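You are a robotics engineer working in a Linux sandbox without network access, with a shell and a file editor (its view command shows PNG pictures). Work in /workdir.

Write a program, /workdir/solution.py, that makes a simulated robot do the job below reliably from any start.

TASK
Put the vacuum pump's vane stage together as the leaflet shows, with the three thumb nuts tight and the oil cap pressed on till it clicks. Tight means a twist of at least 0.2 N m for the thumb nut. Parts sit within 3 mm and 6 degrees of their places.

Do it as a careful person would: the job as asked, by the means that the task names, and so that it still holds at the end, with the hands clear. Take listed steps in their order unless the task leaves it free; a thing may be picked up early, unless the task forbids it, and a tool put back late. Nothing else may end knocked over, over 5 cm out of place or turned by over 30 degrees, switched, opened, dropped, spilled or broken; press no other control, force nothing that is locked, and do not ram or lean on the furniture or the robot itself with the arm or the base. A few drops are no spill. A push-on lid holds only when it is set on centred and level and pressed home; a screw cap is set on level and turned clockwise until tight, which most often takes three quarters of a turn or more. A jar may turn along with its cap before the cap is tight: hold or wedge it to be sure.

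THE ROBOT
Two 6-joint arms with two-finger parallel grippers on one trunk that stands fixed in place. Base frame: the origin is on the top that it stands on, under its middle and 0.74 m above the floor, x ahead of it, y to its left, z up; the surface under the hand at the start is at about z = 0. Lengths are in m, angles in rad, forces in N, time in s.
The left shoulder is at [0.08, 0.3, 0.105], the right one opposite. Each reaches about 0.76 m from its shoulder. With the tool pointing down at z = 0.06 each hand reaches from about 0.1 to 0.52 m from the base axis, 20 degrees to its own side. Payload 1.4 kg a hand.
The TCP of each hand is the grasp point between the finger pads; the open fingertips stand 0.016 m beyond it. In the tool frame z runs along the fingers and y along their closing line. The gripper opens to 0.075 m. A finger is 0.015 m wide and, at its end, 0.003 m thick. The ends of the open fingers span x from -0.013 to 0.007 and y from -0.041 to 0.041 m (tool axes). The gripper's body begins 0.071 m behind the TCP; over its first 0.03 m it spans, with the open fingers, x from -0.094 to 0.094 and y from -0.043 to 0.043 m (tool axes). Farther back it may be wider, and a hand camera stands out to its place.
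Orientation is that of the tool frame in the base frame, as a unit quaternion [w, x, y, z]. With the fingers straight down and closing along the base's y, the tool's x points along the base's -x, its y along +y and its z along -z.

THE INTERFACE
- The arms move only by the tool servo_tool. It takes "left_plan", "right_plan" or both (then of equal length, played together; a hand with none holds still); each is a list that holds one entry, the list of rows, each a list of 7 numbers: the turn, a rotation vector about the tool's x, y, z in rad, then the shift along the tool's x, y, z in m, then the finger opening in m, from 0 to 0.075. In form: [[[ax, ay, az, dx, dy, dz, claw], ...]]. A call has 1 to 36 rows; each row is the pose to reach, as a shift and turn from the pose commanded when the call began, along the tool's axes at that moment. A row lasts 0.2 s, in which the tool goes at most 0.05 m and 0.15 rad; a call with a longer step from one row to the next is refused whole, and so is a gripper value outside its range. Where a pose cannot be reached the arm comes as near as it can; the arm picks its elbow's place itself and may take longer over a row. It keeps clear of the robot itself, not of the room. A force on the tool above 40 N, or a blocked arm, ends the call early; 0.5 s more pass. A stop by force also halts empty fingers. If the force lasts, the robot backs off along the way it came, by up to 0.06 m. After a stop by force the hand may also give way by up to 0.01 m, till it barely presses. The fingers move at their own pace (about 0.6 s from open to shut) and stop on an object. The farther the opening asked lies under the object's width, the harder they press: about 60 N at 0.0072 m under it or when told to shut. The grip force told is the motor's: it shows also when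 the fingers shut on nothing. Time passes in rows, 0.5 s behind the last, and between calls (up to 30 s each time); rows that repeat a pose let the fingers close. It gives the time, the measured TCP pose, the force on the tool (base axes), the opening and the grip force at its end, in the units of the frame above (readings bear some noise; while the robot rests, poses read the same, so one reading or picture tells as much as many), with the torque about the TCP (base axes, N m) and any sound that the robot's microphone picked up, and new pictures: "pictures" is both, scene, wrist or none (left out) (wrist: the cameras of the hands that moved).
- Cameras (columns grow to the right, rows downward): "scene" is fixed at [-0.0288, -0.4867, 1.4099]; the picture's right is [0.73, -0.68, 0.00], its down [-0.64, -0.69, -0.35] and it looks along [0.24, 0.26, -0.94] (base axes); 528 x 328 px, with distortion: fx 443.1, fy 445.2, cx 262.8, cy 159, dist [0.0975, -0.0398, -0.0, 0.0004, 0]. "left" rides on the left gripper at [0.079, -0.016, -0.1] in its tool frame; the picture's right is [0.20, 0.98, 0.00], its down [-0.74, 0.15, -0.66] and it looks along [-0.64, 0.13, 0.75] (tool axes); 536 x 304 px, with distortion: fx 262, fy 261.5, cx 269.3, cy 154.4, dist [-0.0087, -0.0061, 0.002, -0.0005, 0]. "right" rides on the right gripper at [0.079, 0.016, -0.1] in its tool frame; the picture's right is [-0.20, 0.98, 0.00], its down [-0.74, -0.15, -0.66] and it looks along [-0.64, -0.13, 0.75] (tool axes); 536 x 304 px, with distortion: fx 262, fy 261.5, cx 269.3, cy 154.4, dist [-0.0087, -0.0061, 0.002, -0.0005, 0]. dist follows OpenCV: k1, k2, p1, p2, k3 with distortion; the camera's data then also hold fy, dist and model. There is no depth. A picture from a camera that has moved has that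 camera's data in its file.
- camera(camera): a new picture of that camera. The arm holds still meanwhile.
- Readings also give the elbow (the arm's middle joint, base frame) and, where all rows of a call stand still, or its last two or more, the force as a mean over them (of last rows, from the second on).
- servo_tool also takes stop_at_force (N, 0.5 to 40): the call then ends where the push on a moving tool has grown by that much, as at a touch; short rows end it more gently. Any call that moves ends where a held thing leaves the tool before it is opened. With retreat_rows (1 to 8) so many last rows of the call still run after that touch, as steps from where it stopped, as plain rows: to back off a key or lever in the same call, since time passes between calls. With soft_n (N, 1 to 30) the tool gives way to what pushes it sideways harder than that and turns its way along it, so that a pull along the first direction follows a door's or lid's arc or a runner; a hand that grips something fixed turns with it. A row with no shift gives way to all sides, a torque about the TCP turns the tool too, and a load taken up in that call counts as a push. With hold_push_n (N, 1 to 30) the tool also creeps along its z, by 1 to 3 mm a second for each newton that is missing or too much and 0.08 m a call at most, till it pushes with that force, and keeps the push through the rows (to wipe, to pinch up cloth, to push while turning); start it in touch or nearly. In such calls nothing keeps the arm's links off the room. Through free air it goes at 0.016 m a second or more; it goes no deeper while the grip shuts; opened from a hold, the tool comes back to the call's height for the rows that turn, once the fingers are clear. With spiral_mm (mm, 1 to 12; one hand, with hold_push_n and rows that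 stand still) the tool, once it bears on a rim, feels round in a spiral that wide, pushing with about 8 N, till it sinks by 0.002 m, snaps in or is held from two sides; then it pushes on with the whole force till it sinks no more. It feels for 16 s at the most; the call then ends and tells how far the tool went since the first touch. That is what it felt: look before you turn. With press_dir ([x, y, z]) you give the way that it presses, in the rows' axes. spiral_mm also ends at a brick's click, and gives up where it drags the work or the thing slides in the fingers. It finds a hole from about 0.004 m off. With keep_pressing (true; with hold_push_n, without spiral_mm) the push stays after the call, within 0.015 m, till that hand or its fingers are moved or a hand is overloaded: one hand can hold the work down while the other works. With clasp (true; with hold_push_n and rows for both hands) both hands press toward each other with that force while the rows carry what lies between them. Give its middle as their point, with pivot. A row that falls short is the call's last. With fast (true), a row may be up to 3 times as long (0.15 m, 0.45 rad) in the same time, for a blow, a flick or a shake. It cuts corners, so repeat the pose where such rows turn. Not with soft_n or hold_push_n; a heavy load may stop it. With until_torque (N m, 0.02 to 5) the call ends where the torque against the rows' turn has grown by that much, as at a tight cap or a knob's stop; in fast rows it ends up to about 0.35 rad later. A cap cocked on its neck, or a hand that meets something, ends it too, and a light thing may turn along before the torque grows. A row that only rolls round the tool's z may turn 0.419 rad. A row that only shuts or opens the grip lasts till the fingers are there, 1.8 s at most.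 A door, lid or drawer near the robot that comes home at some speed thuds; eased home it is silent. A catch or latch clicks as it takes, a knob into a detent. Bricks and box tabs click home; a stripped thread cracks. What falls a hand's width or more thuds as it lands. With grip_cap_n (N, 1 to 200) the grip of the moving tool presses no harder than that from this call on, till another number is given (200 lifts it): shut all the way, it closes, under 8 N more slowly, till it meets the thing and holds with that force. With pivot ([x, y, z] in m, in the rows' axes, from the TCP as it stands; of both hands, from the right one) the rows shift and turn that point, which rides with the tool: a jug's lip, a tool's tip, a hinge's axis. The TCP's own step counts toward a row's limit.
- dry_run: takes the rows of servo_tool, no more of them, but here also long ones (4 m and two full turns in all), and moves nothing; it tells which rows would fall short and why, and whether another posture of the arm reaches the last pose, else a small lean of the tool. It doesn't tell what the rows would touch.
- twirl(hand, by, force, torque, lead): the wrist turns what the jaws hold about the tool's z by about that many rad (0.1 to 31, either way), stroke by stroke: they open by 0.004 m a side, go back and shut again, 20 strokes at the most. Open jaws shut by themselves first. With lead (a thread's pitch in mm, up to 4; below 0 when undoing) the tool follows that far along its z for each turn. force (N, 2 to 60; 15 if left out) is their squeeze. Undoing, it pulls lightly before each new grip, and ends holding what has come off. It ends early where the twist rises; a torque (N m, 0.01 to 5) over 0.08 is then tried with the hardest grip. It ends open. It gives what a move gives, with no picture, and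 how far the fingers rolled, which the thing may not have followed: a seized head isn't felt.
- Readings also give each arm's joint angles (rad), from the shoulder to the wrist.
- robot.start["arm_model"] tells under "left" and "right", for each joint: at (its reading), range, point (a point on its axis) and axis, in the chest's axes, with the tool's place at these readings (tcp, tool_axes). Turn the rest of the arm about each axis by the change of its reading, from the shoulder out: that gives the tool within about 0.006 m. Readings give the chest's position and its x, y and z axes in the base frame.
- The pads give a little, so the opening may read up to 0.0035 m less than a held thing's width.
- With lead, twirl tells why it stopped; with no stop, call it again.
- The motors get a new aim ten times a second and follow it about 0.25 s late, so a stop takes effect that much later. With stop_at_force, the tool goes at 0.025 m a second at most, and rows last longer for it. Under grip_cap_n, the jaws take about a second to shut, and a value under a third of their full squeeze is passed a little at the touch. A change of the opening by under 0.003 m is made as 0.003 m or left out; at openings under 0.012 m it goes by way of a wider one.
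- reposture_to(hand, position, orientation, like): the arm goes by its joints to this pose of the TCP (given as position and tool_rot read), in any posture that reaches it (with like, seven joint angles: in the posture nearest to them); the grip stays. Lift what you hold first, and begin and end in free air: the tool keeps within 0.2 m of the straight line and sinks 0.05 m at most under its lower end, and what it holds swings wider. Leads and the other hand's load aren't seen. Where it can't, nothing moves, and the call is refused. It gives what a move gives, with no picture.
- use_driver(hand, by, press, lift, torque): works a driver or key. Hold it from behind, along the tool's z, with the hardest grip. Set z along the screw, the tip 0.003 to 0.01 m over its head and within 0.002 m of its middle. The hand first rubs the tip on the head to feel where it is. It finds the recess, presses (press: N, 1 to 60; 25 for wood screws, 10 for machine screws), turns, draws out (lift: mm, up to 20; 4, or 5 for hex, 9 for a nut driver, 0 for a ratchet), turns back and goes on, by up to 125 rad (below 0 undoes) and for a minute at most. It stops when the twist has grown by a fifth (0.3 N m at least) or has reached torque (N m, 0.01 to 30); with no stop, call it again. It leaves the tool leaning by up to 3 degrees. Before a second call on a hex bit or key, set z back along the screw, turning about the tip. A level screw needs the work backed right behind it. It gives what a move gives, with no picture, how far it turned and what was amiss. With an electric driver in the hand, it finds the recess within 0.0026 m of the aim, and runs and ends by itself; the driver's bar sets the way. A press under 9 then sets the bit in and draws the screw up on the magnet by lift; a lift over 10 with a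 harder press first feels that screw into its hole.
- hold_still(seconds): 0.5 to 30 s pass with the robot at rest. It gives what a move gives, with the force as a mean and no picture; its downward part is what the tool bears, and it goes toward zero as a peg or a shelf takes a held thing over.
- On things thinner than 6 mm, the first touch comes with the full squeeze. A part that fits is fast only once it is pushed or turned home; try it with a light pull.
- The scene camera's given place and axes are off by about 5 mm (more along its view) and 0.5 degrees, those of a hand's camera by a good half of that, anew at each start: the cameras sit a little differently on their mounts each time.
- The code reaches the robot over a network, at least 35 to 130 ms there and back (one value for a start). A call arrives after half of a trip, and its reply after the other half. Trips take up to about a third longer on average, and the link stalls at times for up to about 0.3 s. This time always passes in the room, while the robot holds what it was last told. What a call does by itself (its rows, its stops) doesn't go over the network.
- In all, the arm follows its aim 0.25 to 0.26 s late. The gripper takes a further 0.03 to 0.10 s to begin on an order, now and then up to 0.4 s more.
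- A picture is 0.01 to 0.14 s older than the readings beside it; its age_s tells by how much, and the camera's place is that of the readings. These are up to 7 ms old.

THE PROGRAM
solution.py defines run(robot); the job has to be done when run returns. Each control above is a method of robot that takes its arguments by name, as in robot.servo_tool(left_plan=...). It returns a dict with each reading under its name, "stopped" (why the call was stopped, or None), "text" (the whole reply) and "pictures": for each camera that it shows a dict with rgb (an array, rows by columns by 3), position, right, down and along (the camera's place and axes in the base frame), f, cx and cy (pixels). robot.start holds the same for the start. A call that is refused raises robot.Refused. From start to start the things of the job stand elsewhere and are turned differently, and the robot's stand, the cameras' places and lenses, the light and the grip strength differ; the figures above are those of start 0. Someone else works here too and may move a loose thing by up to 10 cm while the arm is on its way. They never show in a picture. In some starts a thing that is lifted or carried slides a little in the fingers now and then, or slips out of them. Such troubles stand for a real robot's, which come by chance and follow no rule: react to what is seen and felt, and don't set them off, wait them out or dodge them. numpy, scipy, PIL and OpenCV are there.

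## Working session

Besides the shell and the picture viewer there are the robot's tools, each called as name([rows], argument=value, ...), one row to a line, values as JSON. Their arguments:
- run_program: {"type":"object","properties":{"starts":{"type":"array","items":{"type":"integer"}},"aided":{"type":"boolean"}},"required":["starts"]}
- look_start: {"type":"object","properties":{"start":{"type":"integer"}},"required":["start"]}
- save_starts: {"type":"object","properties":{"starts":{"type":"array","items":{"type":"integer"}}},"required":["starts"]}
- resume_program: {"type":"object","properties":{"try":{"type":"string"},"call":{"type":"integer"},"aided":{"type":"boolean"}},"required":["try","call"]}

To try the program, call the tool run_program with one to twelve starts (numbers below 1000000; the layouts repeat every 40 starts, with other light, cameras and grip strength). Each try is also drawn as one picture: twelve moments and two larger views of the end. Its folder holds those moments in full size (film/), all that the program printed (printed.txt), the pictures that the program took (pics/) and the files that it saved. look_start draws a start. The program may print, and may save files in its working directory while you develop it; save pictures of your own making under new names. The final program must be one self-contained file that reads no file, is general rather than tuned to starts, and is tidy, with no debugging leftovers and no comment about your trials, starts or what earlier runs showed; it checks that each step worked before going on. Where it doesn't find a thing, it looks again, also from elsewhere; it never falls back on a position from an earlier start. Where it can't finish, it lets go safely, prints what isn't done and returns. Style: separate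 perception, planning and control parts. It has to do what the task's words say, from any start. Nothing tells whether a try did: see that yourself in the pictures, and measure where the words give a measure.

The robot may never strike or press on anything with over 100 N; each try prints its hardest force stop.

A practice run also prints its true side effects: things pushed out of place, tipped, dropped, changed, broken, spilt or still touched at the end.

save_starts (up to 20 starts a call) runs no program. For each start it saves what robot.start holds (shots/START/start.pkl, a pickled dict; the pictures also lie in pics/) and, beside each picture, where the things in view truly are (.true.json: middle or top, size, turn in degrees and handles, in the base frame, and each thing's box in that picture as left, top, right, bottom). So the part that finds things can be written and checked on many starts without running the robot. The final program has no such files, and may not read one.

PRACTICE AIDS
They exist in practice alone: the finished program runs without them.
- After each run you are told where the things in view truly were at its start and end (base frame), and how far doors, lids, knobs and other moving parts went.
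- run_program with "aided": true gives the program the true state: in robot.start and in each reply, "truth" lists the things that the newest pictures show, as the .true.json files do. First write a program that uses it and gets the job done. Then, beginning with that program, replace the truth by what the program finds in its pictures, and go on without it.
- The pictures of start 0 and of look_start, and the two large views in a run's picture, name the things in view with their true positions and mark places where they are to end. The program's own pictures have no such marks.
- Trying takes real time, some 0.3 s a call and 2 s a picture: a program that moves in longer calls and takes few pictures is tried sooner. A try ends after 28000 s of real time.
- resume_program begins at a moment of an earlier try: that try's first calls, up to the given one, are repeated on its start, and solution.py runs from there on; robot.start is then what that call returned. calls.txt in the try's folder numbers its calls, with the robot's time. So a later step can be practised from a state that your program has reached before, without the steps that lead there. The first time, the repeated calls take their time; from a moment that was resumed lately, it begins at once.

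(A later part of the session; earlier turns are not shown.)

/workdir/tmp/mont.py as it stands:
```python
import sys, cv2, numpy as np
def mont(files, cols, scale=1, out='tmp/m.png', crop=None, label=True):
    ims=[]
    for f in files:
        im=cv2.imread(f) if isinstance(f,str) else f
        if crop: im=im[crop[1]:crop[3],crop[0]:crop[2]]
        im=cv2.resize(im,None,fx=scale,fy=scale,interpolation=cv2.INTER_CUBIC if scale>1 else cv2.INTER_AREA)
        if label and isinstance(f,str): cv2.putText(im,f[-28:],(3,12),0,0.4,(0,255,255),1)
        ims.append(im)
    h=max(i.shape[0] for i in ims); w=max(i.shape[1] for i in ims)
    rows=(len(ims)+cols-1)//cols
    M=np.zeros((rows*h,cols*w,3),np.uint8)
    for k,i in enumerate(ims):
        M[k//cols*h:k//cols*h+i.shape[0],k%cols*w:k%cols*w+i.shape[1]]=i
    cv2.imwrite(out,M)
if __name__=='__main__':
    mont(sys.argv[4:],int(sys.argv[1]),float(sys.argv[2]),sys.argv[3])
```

View /workdir/tmp/a.png

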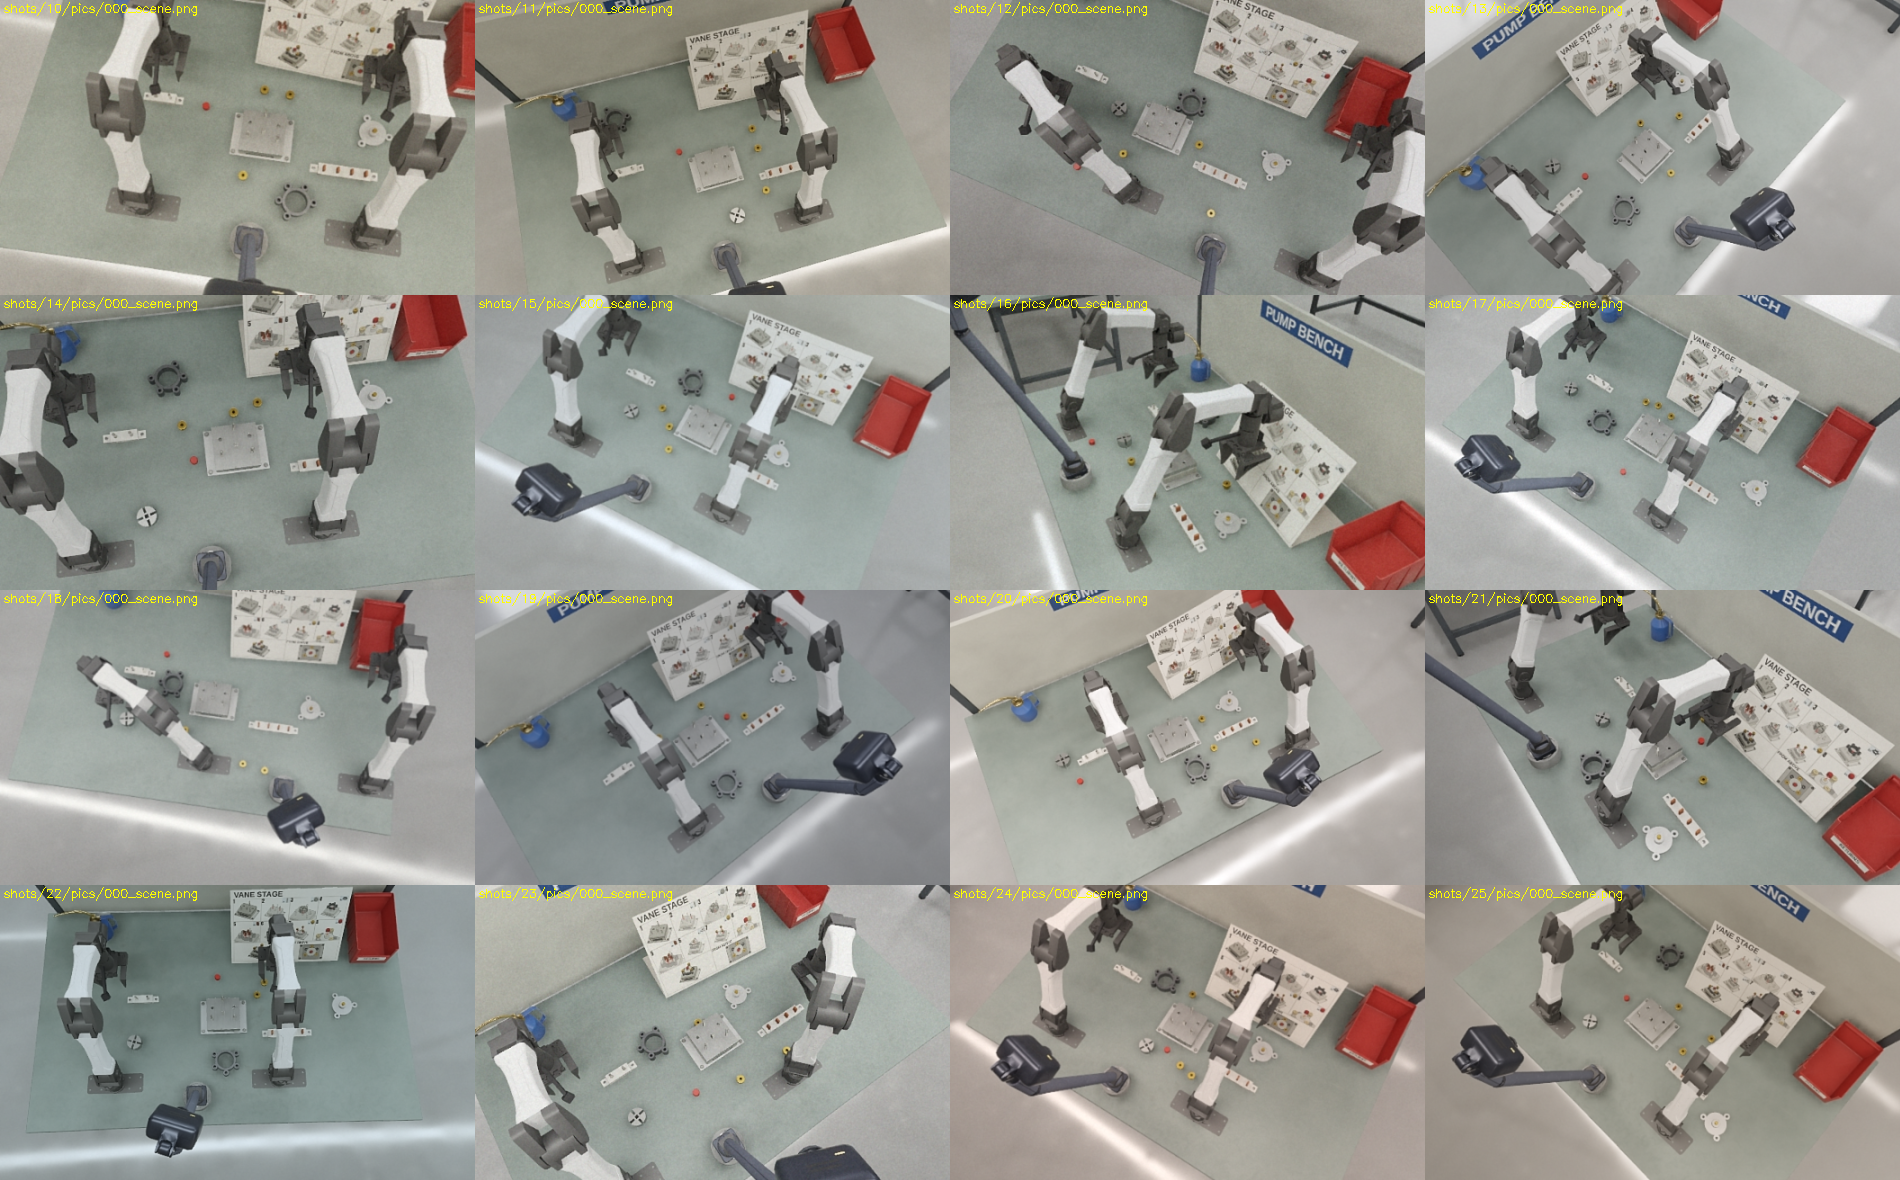

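View /workdir/tmp/b.png

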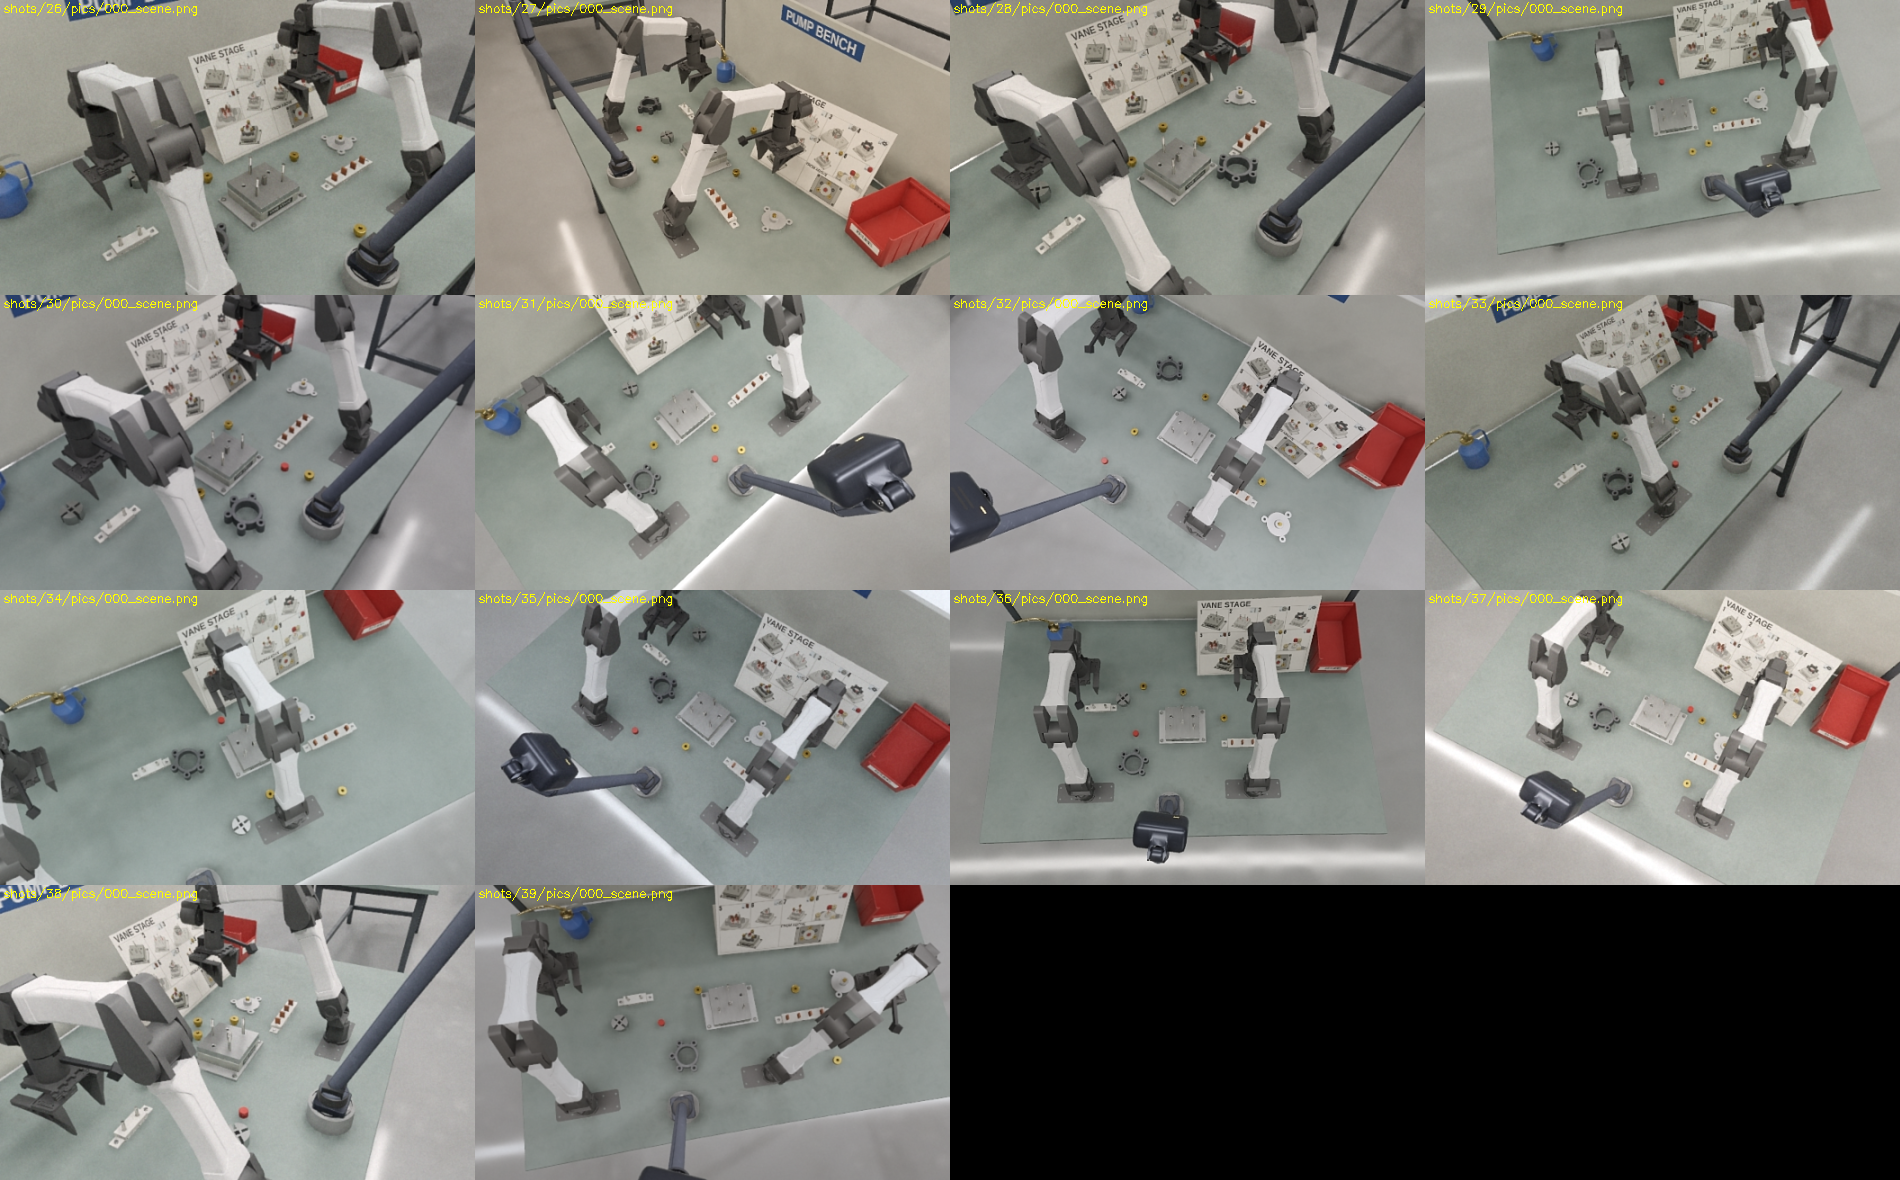

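View /workdir/runs/003_start1/pics/000_scene.png

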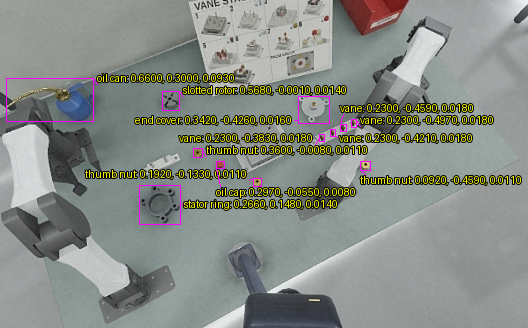

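```bash
cd /workdir; cat > tmp/tab.py <<'E'
import json,pickle,numpy as np
for s in range(40):
    T={}
    for c in ['scene','left','right']:
        for t in json.load(open(f'shots/{s}/pics/000_{c}.true.json'))['things']:
            T[(t['name'],tuple(t['centre']))]=t
    d=pickle.load(open(f'shots/{s}/start.pkl','rb'))
    lf=[t for t in T.values() if t['name']=='leaflet']
    out=f"{s:2d} "
    for n in ['leaflet','oil can','dowel pin','vane','slotted rotor','stator ring','end cover','thumb nut','oil cap']:
        L=[t for t in T.values() if t['name']==n]
        if n in('vane','dowel pin'): L=L[:1]
        out+=n.split()[-1][:4]+':'+' '.join(f"({t['centre'][0]*1000:.0f},{t['centre'][1]*1000:.0f}"+(f",{t['yaw']:.0f}d)" if n in('leaflet','vane') else ')') for t in L)+' '
    print(out)
    names=set(t['name'] for t in T.values())
    if s==1: print([t for t in T.values() if t['name']=='vane'])
print(names)
for s in range(0,40,3):
    d=pickle.load(open(f'shots/{s}/start.pkl','rb'))
    print(s,d['left_position'],d['right_position'],d['chest position'],d['chest axes'][0], [ (d['pictures'][c]['f'],d['pictures'][c]['rgb'].shape[:2]) for c in ('scene','left','right')])
E
python3 tmp/tab.py
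```

```text
 0 leaf:(643,-269,-90d) can:(660,400) pin:(380,232) vane: roto:(307,85) ring:(161,-43) cove:(434,-377) nut:(445,-273) (501,-162) (164,-349) cap:(344,317) 
 1 leaf: can:(660,300) pin:(380,132) vane:(230,-383,0d) roto:(568,-1) ring:(266,148) cove:(342,-426) nut:(92,-459) (192,-133) (360,-8) cap:(297,-55) 
[{'name': 'vane', 'centre': [0.23, -0.383, 0.018], 'size': [0.016, 0.006, 0.027], 'yaw': 0.0, 'tilt': 0, 'foot_top_z': [0.004, 0.031]}, {'name': 'vane', 'centre': [0.23, -0.421, 0.018], 'size': [0.016, 0.006, 0.027], 'yaw': 0.0, 'tilt': 0, 'foot_top_z': [0.004, 0.031], 'box': [498, 45, 531, 75]}, {'name': 'vane', 'centre': [0.23, -0.459, 0.018], 'size': [0.016, 0.006, 0.027], 'yaw': 0.0, 'tilt': 0, 'foot_top_z': [0.004, 0.031], 'box': [450, 58, 478, 87]}, {'name': 'vane', 'centre': [0.23, -0.497, 0.018], 'size': [0.016, 0.006, 0.027], 'yaw': 0.0, 'tilt': 0, 'foot_top_z': [0.004, 0.031], 'box': [404, 70, 425, 99]}]
 2 leaf:(590,-140,-88d) can:(660,500) pin:(380,332) vane:(230,-183,0d) roto:(174,453) ring:(207,230) cove:(310,-408) nut:(77,-81) (183,-4) (283,-170) cap:(430,-85) 
 3 leaf:(633,-278,-92d) can:(660,400) pin:(380,232) vane: roto:(478,175) ring:(172,109) cove:(408,-412) nut:(143,-24) (403,20) (290,46) cap:(335,159) 
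 4 leaf:(612,70,-96d) can: pin: vane: roto:(276,612) ring:(103,479) cove:(369,-67) nut:(315,458) (354,37) (220,-77) cap:(441,332) 
 5 leaf:(636,-101,-88d) can:(660,500) pin:(380,332) vane:(230,-183,0d) roto:(212,296) ring:(155,139) cove:(341,-316) nut:(133,-10) (41,-169) (420,-59) cap:(169,-131) 
 6 leaf:(590,-207,-89d) can:(660,500) pin:(380,332) vane:(230,-183,0d) roto:(263,456) ring:(258,258) cove:(370,-274) nut:(337,-135) (116,-95) (331,-390) cap:(431,19) 
 7 leaf:(639,-397,-96d) can:(660,350) pin:(380,182) vane: roto:(189,78) ring:(598,-1) cove:(345,-562) nut:(179,-254) (407,1) cap:(273,16) 
 8 leaf:(570,-60,-96d) can: pin:(380,532) vane:(230,17,0d) roto:(503,503) ring:(218,383) cove:(119,126) nut:(378,37) (305,-37) (438,199) cap:(245,593) 
 9 leaf:(560,-275,-91d) can:(660,450) pin:(380,282) vane:(230,-233,0d) roto:(573,72) ring:(462,38) cove:(121,-105) nut:(148,77) (284,-281) (425,-217) cap:(416,-123) 
10 leaf:(615,-166,-95d) can:(660,500) pin:(380,332) vane:(230,-183,0d) roto: ring:(132,-109) cove:(357,-324) nut:(446,12) (176,39) (441,-66) cap:(372,178) 
11 leaf:(629,-264,-92d) can:(660,450) pin:(380,282) vane: roto:(118,-75) ring:(575,264) cove:(443,-343) nut:(331,-219) (409,-222) (176,-199) cap:(398,61) 
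12 leaf:(625,73,-90d) can: pin:(380,632) vane: roto:(301,463) ring:(424,246) cove:(339,-100) nut:(294,162) (165,383) (103,40) cap:(67,506) 
13 leaf:(633,-299,-93d) can:(660,400) pin:(380,232) vane:(230,-359,0d) roto:(512,162) ring:(206,92) cove:(403,-422) nut:(185,-112) (404,-177) (318,-301) cap:(403,107) 
14 leaf:(611,-371,-90d) can:(660,400) pin:(380,232) vane:(230,-283,0d) roto:(147,158) ring:(529,67) cove:(415,-513) nut:(388,44) (408,-107) (429,-180) cap:(284,21) 
15 leaf:(618,-306,-88d) can:(660,400) pin:(380,232) vane: roto:(241,167) ring:(445,28) cove:(333,-379) nut:(303,70) (251,13) (174,-26) cap:(465,-139) 
16 leaf:(552,-330,-92d) can:(660,400) pin:(380,232) vane:(230,-283,0d) roto:(205,102) ring:(536,94) cove:(333,-392) nut:(415,-262) (185,-15) cap:(99,155) 
17 leaf:(571,-259,-91d) can:(660,400) pin:(380,232) vane: roto:(291,284) ring:(252,97) cove:(338,-535) nut:(410,3) (415,-114) (425,-46) cap:(130,-87) 
18 leaf:(602,61,-86d) can: pin:(380,632) vane: roto:(181,615) ring:(346,479) cove:(329,-69) nut:(73,155) (170,390) (60,72) cap:(466,517) 
19 leaf:(569,-132,-95d) can:(660,600) pin:(380,432) vane:(230,-121,0d) roto:(523,337) ring:(107,128) cove:(330,-325) nut:(415,20) (283,-85) (402,223) cap:(322,-33) 
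20 leaf:(585,-164,-82d) can:(660,600) pin:(380,432) vane: roto:(412,516) ring:(149,72) cove:(342,-160) nut:(141,-177) (194,-19) (324,-35) cap:(308,489) 
21 leaf:(623,-459,-89d) can:(660,300) pin:(380,132) vane:(230,-383,0d) roto:(225,14) ring:(110,-137) cove:(129,-436) nut:(516,-194) (352,-379) cap:(448,-259) 
22 leaf:(617,-349,-90d) can:(660,400) pin:(380,232) vane: roto:(207,233) ring:(120,-104) cove:(324,-554) nut:(432,-263) (382,-232) cap:(463,-80) 
23 leaf:(605,-326,-95d) can:(660,350) pin:(380,182) vane:(230,-333,0d) roto:(224,177) ring:(403,24) cove:(406,-317) nut:(140,-149) (131,-331) (378,-146) cap:(186,-10) 
24 leaf:(555,-301,-91d) can:(660,400) pin:(380,232) vane: roto:(165,-19) ring:(431,63) cove:(367,-397) nut:(154,-214) (165,-161) (427,-57) cap:(193,-89) 
25 leaf:(623,-184,-83d) can:(660,500) pin:(380,332) vane: roto:(143,173) ring:(558,154) cove:(179,-424) nut:(298,-162) (419,-30) (407,-207) cap:(309,145) 
26 leaf:(560,-227,-92d) can:(660,500) pin:(380,332) vane:(230,-183,0d) roto:(555,199) ring:(261,197) cove:(342,-334) nut:(442,62) (82,-85) (363,-178) cap:(369,181) 
27 leaf:(593,-310,-77d) can:(660,450) pin:(380,282) vane:(230,-233,0d) roto:(225,122) ring:(256,365) cove:(353,-426) nut:(133,25) (353,-187) (547,-10) cap:(152,238) 
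28 leaf:(615,-206,-97d) can:(660,500) pin:(380,332) vane:(230,-183,0d) roto:(512,276) ring:(180,-99) cove:(358,-380) nut:(325,-130) (415,56) (448,-102) cap: 
29 leaf:(567,-159,-87d) can:(660,600) pin:(380,432) vane: roto:(249,576) ring:(133,446) cove:(327,-250) nut:(147,53) (169,-14) (298,-60) cap:(458,120) 
30 leaf:(589,-200,-89d) can:(660,500) pin:(380,332) vane:(230,-183,0d) roto:(481,362) ring:(156,108) cove:(319,-443) nut:(282,128) (97,-102) (397,-126) cap:(168,-93) 
31 leaf:(621,-185,-93d) can:(660,500) pin:(380,332) vane:(230,-183,0d) roto:(503,83) ring:(202,247) cove:(239,-397) nut:(79,-65) (285,147) (195,-49) cap:(116,20) 
32 leaf:(537,-348,-99d) can:(660,400) pin:(380,232) vane: roto:(300,203) ring:(495,107) cove:(226,-529) nut:(209,66) (469,-76) (308,-412) cap:(64,93) 
33 leaf:(612,-118,-90d) can:(660,600) pin:(380,432) vane:(230,-83,0d) roto:(72,477) ring:(230,328) cove:(368,-170) nut:(280,-14) (329,-52) (394,191) cap:(146,147) 
34 leaf:(583,-426,-84d) can:(660,200) pin: vane:(230,-483,0d) roto:(103,-163) ring:(341,-96) cove:(343,-498) nut:(64,-478) (147,-280) cap:(433,-252) 
35 leaf:(579,-196,-85d) can:(660,500) pin:(380,332) vane: roto:(544,236) ring:(297,193) cove:(374,-196) nut:(420,-347) (176,-15) cap:(108,161) 
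36 leaf:(608,-322,-89d) can:(660,450) pin:(380,282) vane: roto:(410,173) ring:(167,129) cove:(426,-380) nut:(461,97) (434,-56) (326,-208) cap:(275,125) 
37 leaf:(618,-247,-97d) can:(660,500) pin:(380,332) vane: roto:(223,320) ring:(209,182) cove:(321,-265) nut:(366,-146) (443,-247) (134,-196) cap:(390,-88) 
38 leaf:(601,-323,-91d) can:(660,400) pin:(380,232) vane:(230,-283,0d) roto:(155,148) ring:(421,51) cove:(368,-350) nut:(351,-238) (444,-183) (411,-126) cap:(174,76) 
39 leaf:(574,-411,-94d) can:(660,300) pin: vane:(230,-383,0d) roto:(304,167) ring:(160,-24) cove:(330,-589) nut:(322,-430) (374,-105) (65,-510) cap:(285,34) 
{'end cover', 'slotted rotor', 'leaflet', 'oil cap', 'oil can', 'stator ring', 'thumb nut', 'vane'}
0 [0.4003, 0.2922, 0.1157] [0.4006, -0.2935, 0.1222] [-0.0, 0.0, 0.1048] [1.0, 0.0, 0.0] [(443.1, (328, 528)), (262.0, (304, 536)), (262.0, (304, 536))]
3 [0.3997, 0.292, 0.1152] [0.4, -0.2919, 0.1227] [-0.0, 0.0001, 0.105] [1.0, 0.0, 0.0] [(443.1, (328, 528)), (262.0, (304, 536)), (262.0, (304, 536))]
6 [0.3991, 0.2921, 0.1151] [0.4003, -0.2938, 0.122] [-0.0002, 0.0, 0.1051] [1.0, 0.0, 0.0] [(443.1, (328, 528)), (262.0, (304, 536)), (262.0, (304, 536))]
9 [0.3998, 0.2918, 0.1179] [0.3993, -0.2919, 0.1235] [0.0001, -0.0002, 0.105] [1.0, 0.0, 0.0] [(369.9, (328, 528)), (262.0, (304, 536)), (262.0, (304, 536))]
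12 [0.1884, 0.6301, 0.1074] [0.3992, -0.2934, 0.1233] [-0.0001, 0.0001, 0.1051] [1.0, 0.0, 0.0] [(378.2, (328, 528)), (262.0, (304, 536)), (262.0, (304, 536))]
15 [0.4002, 0.2919, 0.1173] [0.3993, -0.293, 0.1222] [-0.0, -0.0, 0.1051] [1.0, 0.0, 0.0] [(443.1, (328, 528)), (262.0, (304, 536)), (262.0, (304, 536))]
18 [0.1868, 0.6277, 0.1087] [0.4, -0.2919, 0.1228] [-0.0, 0.0001, 0.105] [1.0, 0.0, 0.0] [(443.1, (328, 528)), (262.0, (304, 536)), (262.0, (304, 536))]
21 [0.4002, 0.2922, 0.1129] [0.4007, -0.2927, 0.1235] [0.0, 0.0, 0.1049] [1.0, 0.0, 0.0] [(396.8, (328, 528)), (262.0, (304, 536)), (262.0, (304, 536))]
24 [0.3993, 0.293, 0.1148] [0.3987, -0.2932, 0.1223] [-0.0, -0.0001, 0.105] [1.0, 0.0, 0.0] [(443.1, (328, 528)), (262.0, (304, 536)), (262.0, (304, 536))]
27 [0.3995, 0.2927, 0.1147] [0.3999, -0.2919, 0.1221] [0.0001, 0.0001, 0.1051] [1.0, 0.0, 0.0] [(443.1, (328, 528)), (262.0, (304, 536)), (262.0, (304, 536))]
30 [0.3993, 0.2925, 0.1157] [0.399, -0.2933, 0.1227] [-0.0001, -0.0, 0.105] [1.0, 0.0, 0.0] [(443.1, (328, 528)), (262.0, (304, 536)), (262.0, (304, 536))]
33 [0.3985, 0.2924, 0.1153] [0.3989, -0.2921, 0.1222] [0.0002, 0.0001, 0.105] [1.0, 0.0, 0.0] [(443.1, (328, 528)), (262.0, (304, 536)), (262.0, (304, 536))]
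36 [0.4006, 0.2918, 0.1167] [0.3987, -0.2922, 0.1232] [-0.0, 0.0002, 0.1049] [1.0, 0.0, 0.0] [(443.1, (328, 528)), (262.0, (304, 536)), (262.0, (304, 536))]
39 [0.4, 0.2931, 0.1148] [0.1868, -0.6267, 0.1168] [-0.0001, -0.0001, 0.1051] [1.0, 0.0, 0.0] [(396.7, (328, 528)), (262.0, (304, 536)), (262.0, (304, 536))]
```

```bash
cd /workdir; cat > solution.py <<'E'
import numpy as np, os, pickle, sys
from scipy.spatial.transform import Rotation as Rot
def R_of(q): return Rot.from_quat([q[1],q[2],q[3],q[0]]).as_matrix()
def q_of(R):
    q=Rot.from_matrix(R).as_quat(); return [float(q[3]),float(q[0]),float(q[1]),float(q[2])]
DOWN=np.diag([-1.,1,-1])
def ori(yaw=0,pitch=0):
    return Rot.from_euler('z',yaw,degrees=True).as_matrix()@Rot.from_euler('y',-pitch,degrees=True).as_matrix()@DOWN
def run(robot):
    print(os.getcwd(), os.listdir('.'), os.path.exists('/workdir/tmp'), sys.version, os.cpu_count())
    print([a for a in dir(robot) if not a.startswith('__')])
    log=[]
    def go(h,p,R):
        try:
            r=robot.reposture_to(hand=h,position=list(p),orientation=q_of(R))
        except robot.Refused as e:
            print('refused',h,p,e); return
        print(p, r['text'][:150].replace('\n',' | '), r[h+'_position'],r[h+'_tool_rot'],q_of(R))
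        c=robot.camera(camera=h)
        log.append((h,p,R,r,c))
        return c
    r=robot.servo_tool(right_plan=[[[0,0,0,0,0,-0.02,0.075],[0,0,0,0,0,-0.04,0.075]]],pictures='none')
    print(r['text'])
    c=go('right',[0.42,-0.2,0.25],ori(0,30))
    print(c['text'], c.keys())
    for y in (-0.25,-0.15,-0.05):
        go('right',[0.53,y,0.26],ori(0,45))
        go('right',[0.48,y,0.18],ori(0,45))
    go('right',[0.40,-0.1,0.2],ori(0,0))
    go('right',[0.36,0,0.15],ori(0,0))
    go('right',[0.36,0,0.13],ori(45,0))
    go('right',[0.33,0.03,0.13],ori(90,0))
    go('right',[0.33,0.0,0.13],ori(45,20))
    r=robot.dry_run(right_plan=[[[0,0,0,-0.3,0,0,0.075]]])
    print(r)
    pickle.dump(log,open('log.pkl','wb'))
E
```

```text
(no output)
```

run_program(starts=[2], aided=true)

```text
start 2: the program ran to its end; ended at 9 s after 21 calls; force stops 0; side effects: none; picture: runs/004_start2/film.png
truly, at the start (base frame, m): dowel pin middle [0.38, 0.332, 0.021], turned -90.0 degrees; dowel pin middle [0.38, 0.288, 0.021], turned -90.0 degrees; slotted rotor middle [0.174, 0.453, 0.014], turned -105.0 degrees; stator ring middle [0.207, 0.23, 0.014], turned 164.0 degrees; vane middle [0.23, -0.183, 0.018], turned 0.0 degrees; vane middle [0.23, -0.221, 0.018], turned 0.0 degrees; vane middle [0.23, -0.259, 0.018], turned 0.0 degrees; vane middle [0.23, -0.297, 0.018], turned 0.0 degrees; end cover middle [0.31, -0.408, 0.016], turned 86.0 degrees; thumb nut middle [0.077, -0.081, 0.011], turned -102.0 degrees; thumb nut middle [0.183, -0.004, 0.011], turned 142.0 degrees; thumb nut middle [0.283, -0.17, 0.011], turned -129.0 degrees; oil cap middle [0.43, -0.085, 0.008], turned 7.0 degrees; leaflet middle [0.59, -0.14, 0.133], turned -88.0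 degrees; oil can middle [0.66, 0.5, 0.093], turned -75.0 degrees; parts bin middle [0.62, -0.58, 0.063], turned -92.0 degrees
truly, at the end (base frame, m): dowel pin middle [0.38, 0.332, 0.021], turned -90.0 degrees; dowel pin middle [0.38, 0.288, 0.021], turned -90.0 degrees; slotted rotor middle [0.174, 0.453, 0.014], turned -105.0 degrees; stator ring middle [0.207, 0.23, 0.014], turned 164.0 degrees; vane middle [0.23, -0.183, 0.018], turned 0.0 degrees; vane middle [0.23, -0.221, 0.018], turned 0.0 degrees; end cover middle [0.31, -0.408, 0.016], turned 86.0 degrees; thumb nut middle [0.077, -0.081, 0.011], turned -102.0 degrees; thumb nut middle [0.183, -0.004, 0.011], turned 142.0 degrees; thumb nut middle [0.283, -0.17, 0.011], turned -129.0 degrees; oil cap middle [0.43, -0.085, 0.008], turned 7.0 degrees; leaflet middle [0.59, -0.14, 0.133], turned -88.0 degrees; oil can middle [0.66, 0.5, 0.093], turned -75.0 degrees
, 0.0083, 0.1276] [0.184, -0.347, 0.918, 0.058] [0.16042999720436044, -0.37686961114246337, 0.9098437264664097, 0.06645228065352383]
{'stopped': None, 'text': 'right hand would fall short: row 1 (row 1: joint 4 at its end (1 is at the shoulder); short by 0.214 m and 0.0 rad; no clear posture reaches the last pose from here)', 'right hand would fall short': 'row 1 (row 1: joint 4 at its end (1 is at the shoulder); short by 0.214 m and 0.0 rad; no clear posture reaches the last pose from here)', 'truth': [{'name': 'dowel pin', 'centre': [0.38, 0.332, 0.021], 'size': [0.008, 0.008, 0.034], 'yaw': -90.0, 'tilt': 0, 'foot_top_z': [0.004, 0.038]}, {'name': 'dowel pin', 'centre': [0.38, 0.288, 0.021], 'size': [0.008, 0.008, 0.034], 'yaw': -90.0, 'tilt': 0, 'foot_top_z': [0.004, 0.038]}, {'name': 'slotted rotor', 'centre': [0.174, 0.453, 0.014], 'size':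 [0.052, 0.052, 0.028], 'yaw': -105.0, 'tilt': 0, 'foot_top_z': [0.0, 0.028]}, {'name': 'stator ring', 'centre': [0.207, 0.23, 0.014], 'size': [0.102, 0.095, 0.028], 'yaw': 164.0, 'tilt': 0, 'foot_top_z': [0.0, 0.028]}, {'name': 'vane', 'centre': [0.23, -0.183, 0.018], 'size': [0.016, 0.006, 0.027], 'yaw': 0.0, 'tilt': 0, 'foot_top_z': [0.004, 0.031]}, {'name': 'vane', 'centre': [0.23, -0.221, 0.018], 'size': [0.016, 0.006, 0.027], 'yaw': 0.0, 'tilt': 0, 'foot_top_z': [0.004, 0.031]}, {'name': 'vane', 'centre': [0.23, -0.259, 0.018], 'size': [0.016, 0.006, 0.027], 'yaw': 0.0, 'tilt': 0, 'foot_top_z': [0.004, 0.031]}, {'name': 'vane', 'centre': [0.23, -0.297, 0.018], 'size': [0.016, 0.006, 0.027], 'yaw': 0.0, 'tilt': 0, 'foot_top_z': [0.004, 0.031]}, {'name': 'thumb nut', 'centre': [0.077, -0.081, 0.011], 'size': [0.026, 0.026, 0.022], 'yaw': -102.0, 'tilt': 0, 'foot_top_z': [0.0, 0.022]}, {'name': 'thumb nut', 'centre': [0.183, -0.004, 0.011], 'size': [0.026, 0.026, 0.022], 'yaw': 142.0, 'tilt': 0, 'foot_top_z': [0.0, 0.022]}, {'name': 'thumb nut', 'centre': [0.283, -0.17, 0.011], 'size': [0.026, 0.026, 0.022], 'yaw': -129.0, 'tilt': 0, 'foot_top_z': [0.0, 0.022]}, {'name': 'oil cap', 'centre': [0.43, -0.085, 0.008], 'size': [0.022, 0.022, 0.016], 'yaw': 7.0, 'tilt': 0, 'foot_top_z': [0.0, 0.016]}, {'name': 'leaflet', 'centre': [0.59, -0.14, 0.133], 'size': [0.42, 0.193, 0.265], 'yaw': -88.0, 'tilt': 0, 'foot_top_z': [0.0, 0.265]}, {'name': 'oil can', 'centre': [0.66, 0.5, 0.093], 'size': [0.186, 0.078, 0.186], 'yaw': -75.0, 'tilt': 0, 'foot_top_z': [0.0, 0.186], 'handles': [[0.684, 0.412, 0.06]]}], 'pictures': {}}
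```

```bash
cd /workdir; ls runs/004_start2 runs/004_start2/pics | head -60; cut -c1-420 runs/004_start2/printed.txt | head -70; cat runs/004_start2/calls.txt | cut -c1-200
```

```text
runs/004_start2:
calls.txt
film
film.png
log.pkl
pics
printed.txt
solution.py

runs/004_start2/pics:
000_left.json
000_left.png
000_right.json
000_right.png
000_scene.json
000_scene.png
003_right.json
003_right.png
005_right.json
005_right.png
007_right.json
007_right.png
010_right.json
010_right.png
012_right.json
012_right.png
015_right.json
015_right.png
021_right.json
021_right.png
/workdir/runs/004_start2 ['.link', 'solution.py', 'printed.txt', 'pics'] True 3.13.15 (main, Aug  5 2026, 12:25:43) [GCC 15.3.0] 2
['Refused', '_answer', '_n', 'start']
time_s: 0.9
left_position: [0.4001, 0.2918, 0.1152]
left_tool_rot: [0.003, -0.005, 1.0, -0.011]
left_ft_force: [-0.1, -0.1, -0.7]
left_ft_torque: [-0.02, 0.01, 0.03]
left_finger_gap: 0.0749
left_grip_force: 0.0
left_joint angles: [0.01, 0.435, 0.0, 1.333, 1.37, 1.55, 0.021]
left_elbow: [0.1912, 0.2991, 0.345]
right_position: [0.4035, -0.292, 0.1509]
right_tool_rot: [0.013, 0.004, 1.0, 0.01]
right_ft_force: [-2.7, 0.0, -0.6]
right_ft_torque: [-0.01, -0.09, -0.01]
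right_finger_gap: 0.0749
right_grip_force: 0.1
right_joint angles: [0.01, 0.445, 0.0, 1.169, 1.501, 1.55, 0.019]
right_elbow: [0.1941, -0.2989, 0.3429]
right hand out of reach, approached as far as the arm can: row 2 (row 2: joint 4 at its end (1 is at the shoulder); short by 0.011 m and 0.0 rad)
right joints allow a turn about the tool's z of: [2.094, -2.094]
chest position: [0.0002, 0.0001, 0.105]
chest axes: [[1.0, 0.0, 0.0], [0.0, 1.0, 0.0], [0.0, 0.0, 1.0]]
[0.42, -0.2, 0.25] time_s: 1.9 | left_position: [0.4001, 0.2918, 0.1152] | left_tool_rot: [0.003, -0.005, 1.0, -0.011] | left_ft_force: [0.1, 0.4, 0.2] | left_ft_torque: [0.0, 0 [0.4079, -0.1971, 0.2466] [0.236, -0.028, 0.971, 0.008] [0.2588190451025207, 0.0, 0.9659258262890682, 0.0]
taken dict_keys(['stopped', 'text', 'taken', 'truth', 'pictures'])
[0.53, -0.25, 0.26] time_s: 2.9 | left_position: [0.4001, 0.2918, 0.1152] | left_tool_rot: [0.003, -0.005, 1.0, -0.011] | left_ft_force: [0.0, -0.2, -0.8] | left_ft_torque: [0.03 [0.5138, -0.255, 0.248] [0.35, 0.019, 0.936, -0.01] [0.3826834323650898, 0.0, 0.9238795325112867, 0.0]
[0.48, -0.25, 0.18] time_s: 4.1 | left_position: [0.4001, 0.2918, 0.1152] | left_tool_rot: [0.003, -0.005, 1.0, -0.011] | left_ft_force: [1.0, -0.2, 0.3] | left_ft_torque: [0.04, [0.4754, -0.2557, 0.1688] [0.351, 0.006, 0.936, -0.007] [0.3826834323650898, 0.0, 0.9238795325112867, 0.0]
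[0.53, -0.15, 0.26] time_s: 5.5 | left_position: [0.4001, 0.2919, 0.1152] | left_tool_rot: [0.003, -0.005, 1.0, -0.011] | left_ft_force: [1.3, -0.8, -0.8] | left_ft_torque: [0.03 [0.5329, -0.1465, 0.2683] [0.399, -0.011, 0.917, 0.014] [0.3826834323650898, 0.0, 0.9238795325112867, 0.0]
[0.48, -0.15, 0.18] time_s: 6.8 | left_position: [0.4001, 0.2918, 0.1152] | left_tool_rot: [0.003, -0.005, 1.0, -0.011] | left_ft_force: [0.1, 0.0, -0.8] | left_ft_torque: [-0.01 [0.4757, -0.1533, 0.1674] [0.351, -0.012, 0.936, -0.007] [0.3826834323650898, 0.0, 0.9238795325112867, 0.0]
refused right [0.53, -0.05, 0.26] it found no way there; nothing moved
[0.48, -0.05, 0.18] time_s: 7.9 | left_position: [0.4001, 0.2918, 0.1152] | left_tool_rot: [0.003, -0.005, 1.0, -0.011] | left_ft_force: [0.1, -0.6, -0.1] | left_ft_torque: [-0.0 [0.4783, -0.0422, 0.184] [0.387, -0.02, 0.922, 0.022] [0.3826834323650898, 0.0, 0.9238795325112867, 0.0]
refused right [0.4, -0.1, 0.2] it found no way there; nothing moved
refused right [0.36, 0, 0.15] it found no way there; nothing moved
refused right [0.36, 0, 0.13] it found no way there; nothing moved
refused right [0.33, 0.03, 0.13] it found no way there; nothing moved
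[0.33, 0.0, 0.13] time_s: 9.1 | left_position: [0.4001, 0.2918, 0.1152] | left_tool_rot: [0.003, -0.005, 1.0, -0.011] | left_ft_force: [0.0, -0.1, 0.0] | left_ft_torque: [0.0,  [0.3408, 0.0083, 0.1276] [0.184, -0.347, 0.918, 0.058] [0.16042999720436044, -0.37686961114246337, 0.9098437264664097, 0.06645228065352383]
{'stopped': None, 'text': 'right hand would fall short: row 1 (row 1: joint 4 at its end (1 is at the shoulder); short by 0.214 m and 0.0 rad; no clear posture reaches the last pose from here)', 'right hand would fall short': 'row 1 (row 1: joint 4 at its end (1 is at the shoulder); short by 0.214 m and 0.0 rad; no clear posture reaches the last pose from here)', 'truth': [{'name': 'dowel pin', 'centre': [0.38, 0.332
1 0.9 s servo_tool
2 1.9 s reposture_to
3 1.9 s camera
4 2.9 s reposture_to
5 2.9 s camera
6 4.1 s reposture_to
7 4.2 s camera
8 5.5 s reposture_to
9 5.6 s camera
10 6.8 s reposture_to
11 6.9 s camera
12 7.9 s reposture_to
13 8.0 s camera
14 9.1 s reposture_to
15 9.1 s camera
16 9.2 s dry_run
```

```bash
cd /workdir; python3 - <<'E'
import sys; sys.path.insert(0,'tmp')
from mont import *
ims=[cv2.rotate(cv2.imread(f'runs/004_start2/pics/{n}_right.png'),cv2.ROTATE_180) for n in ['003','005','007','010','012','015']]
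mont(ims,2,1.8,'tmp/a.png')
E
```

```text
(no output)
```

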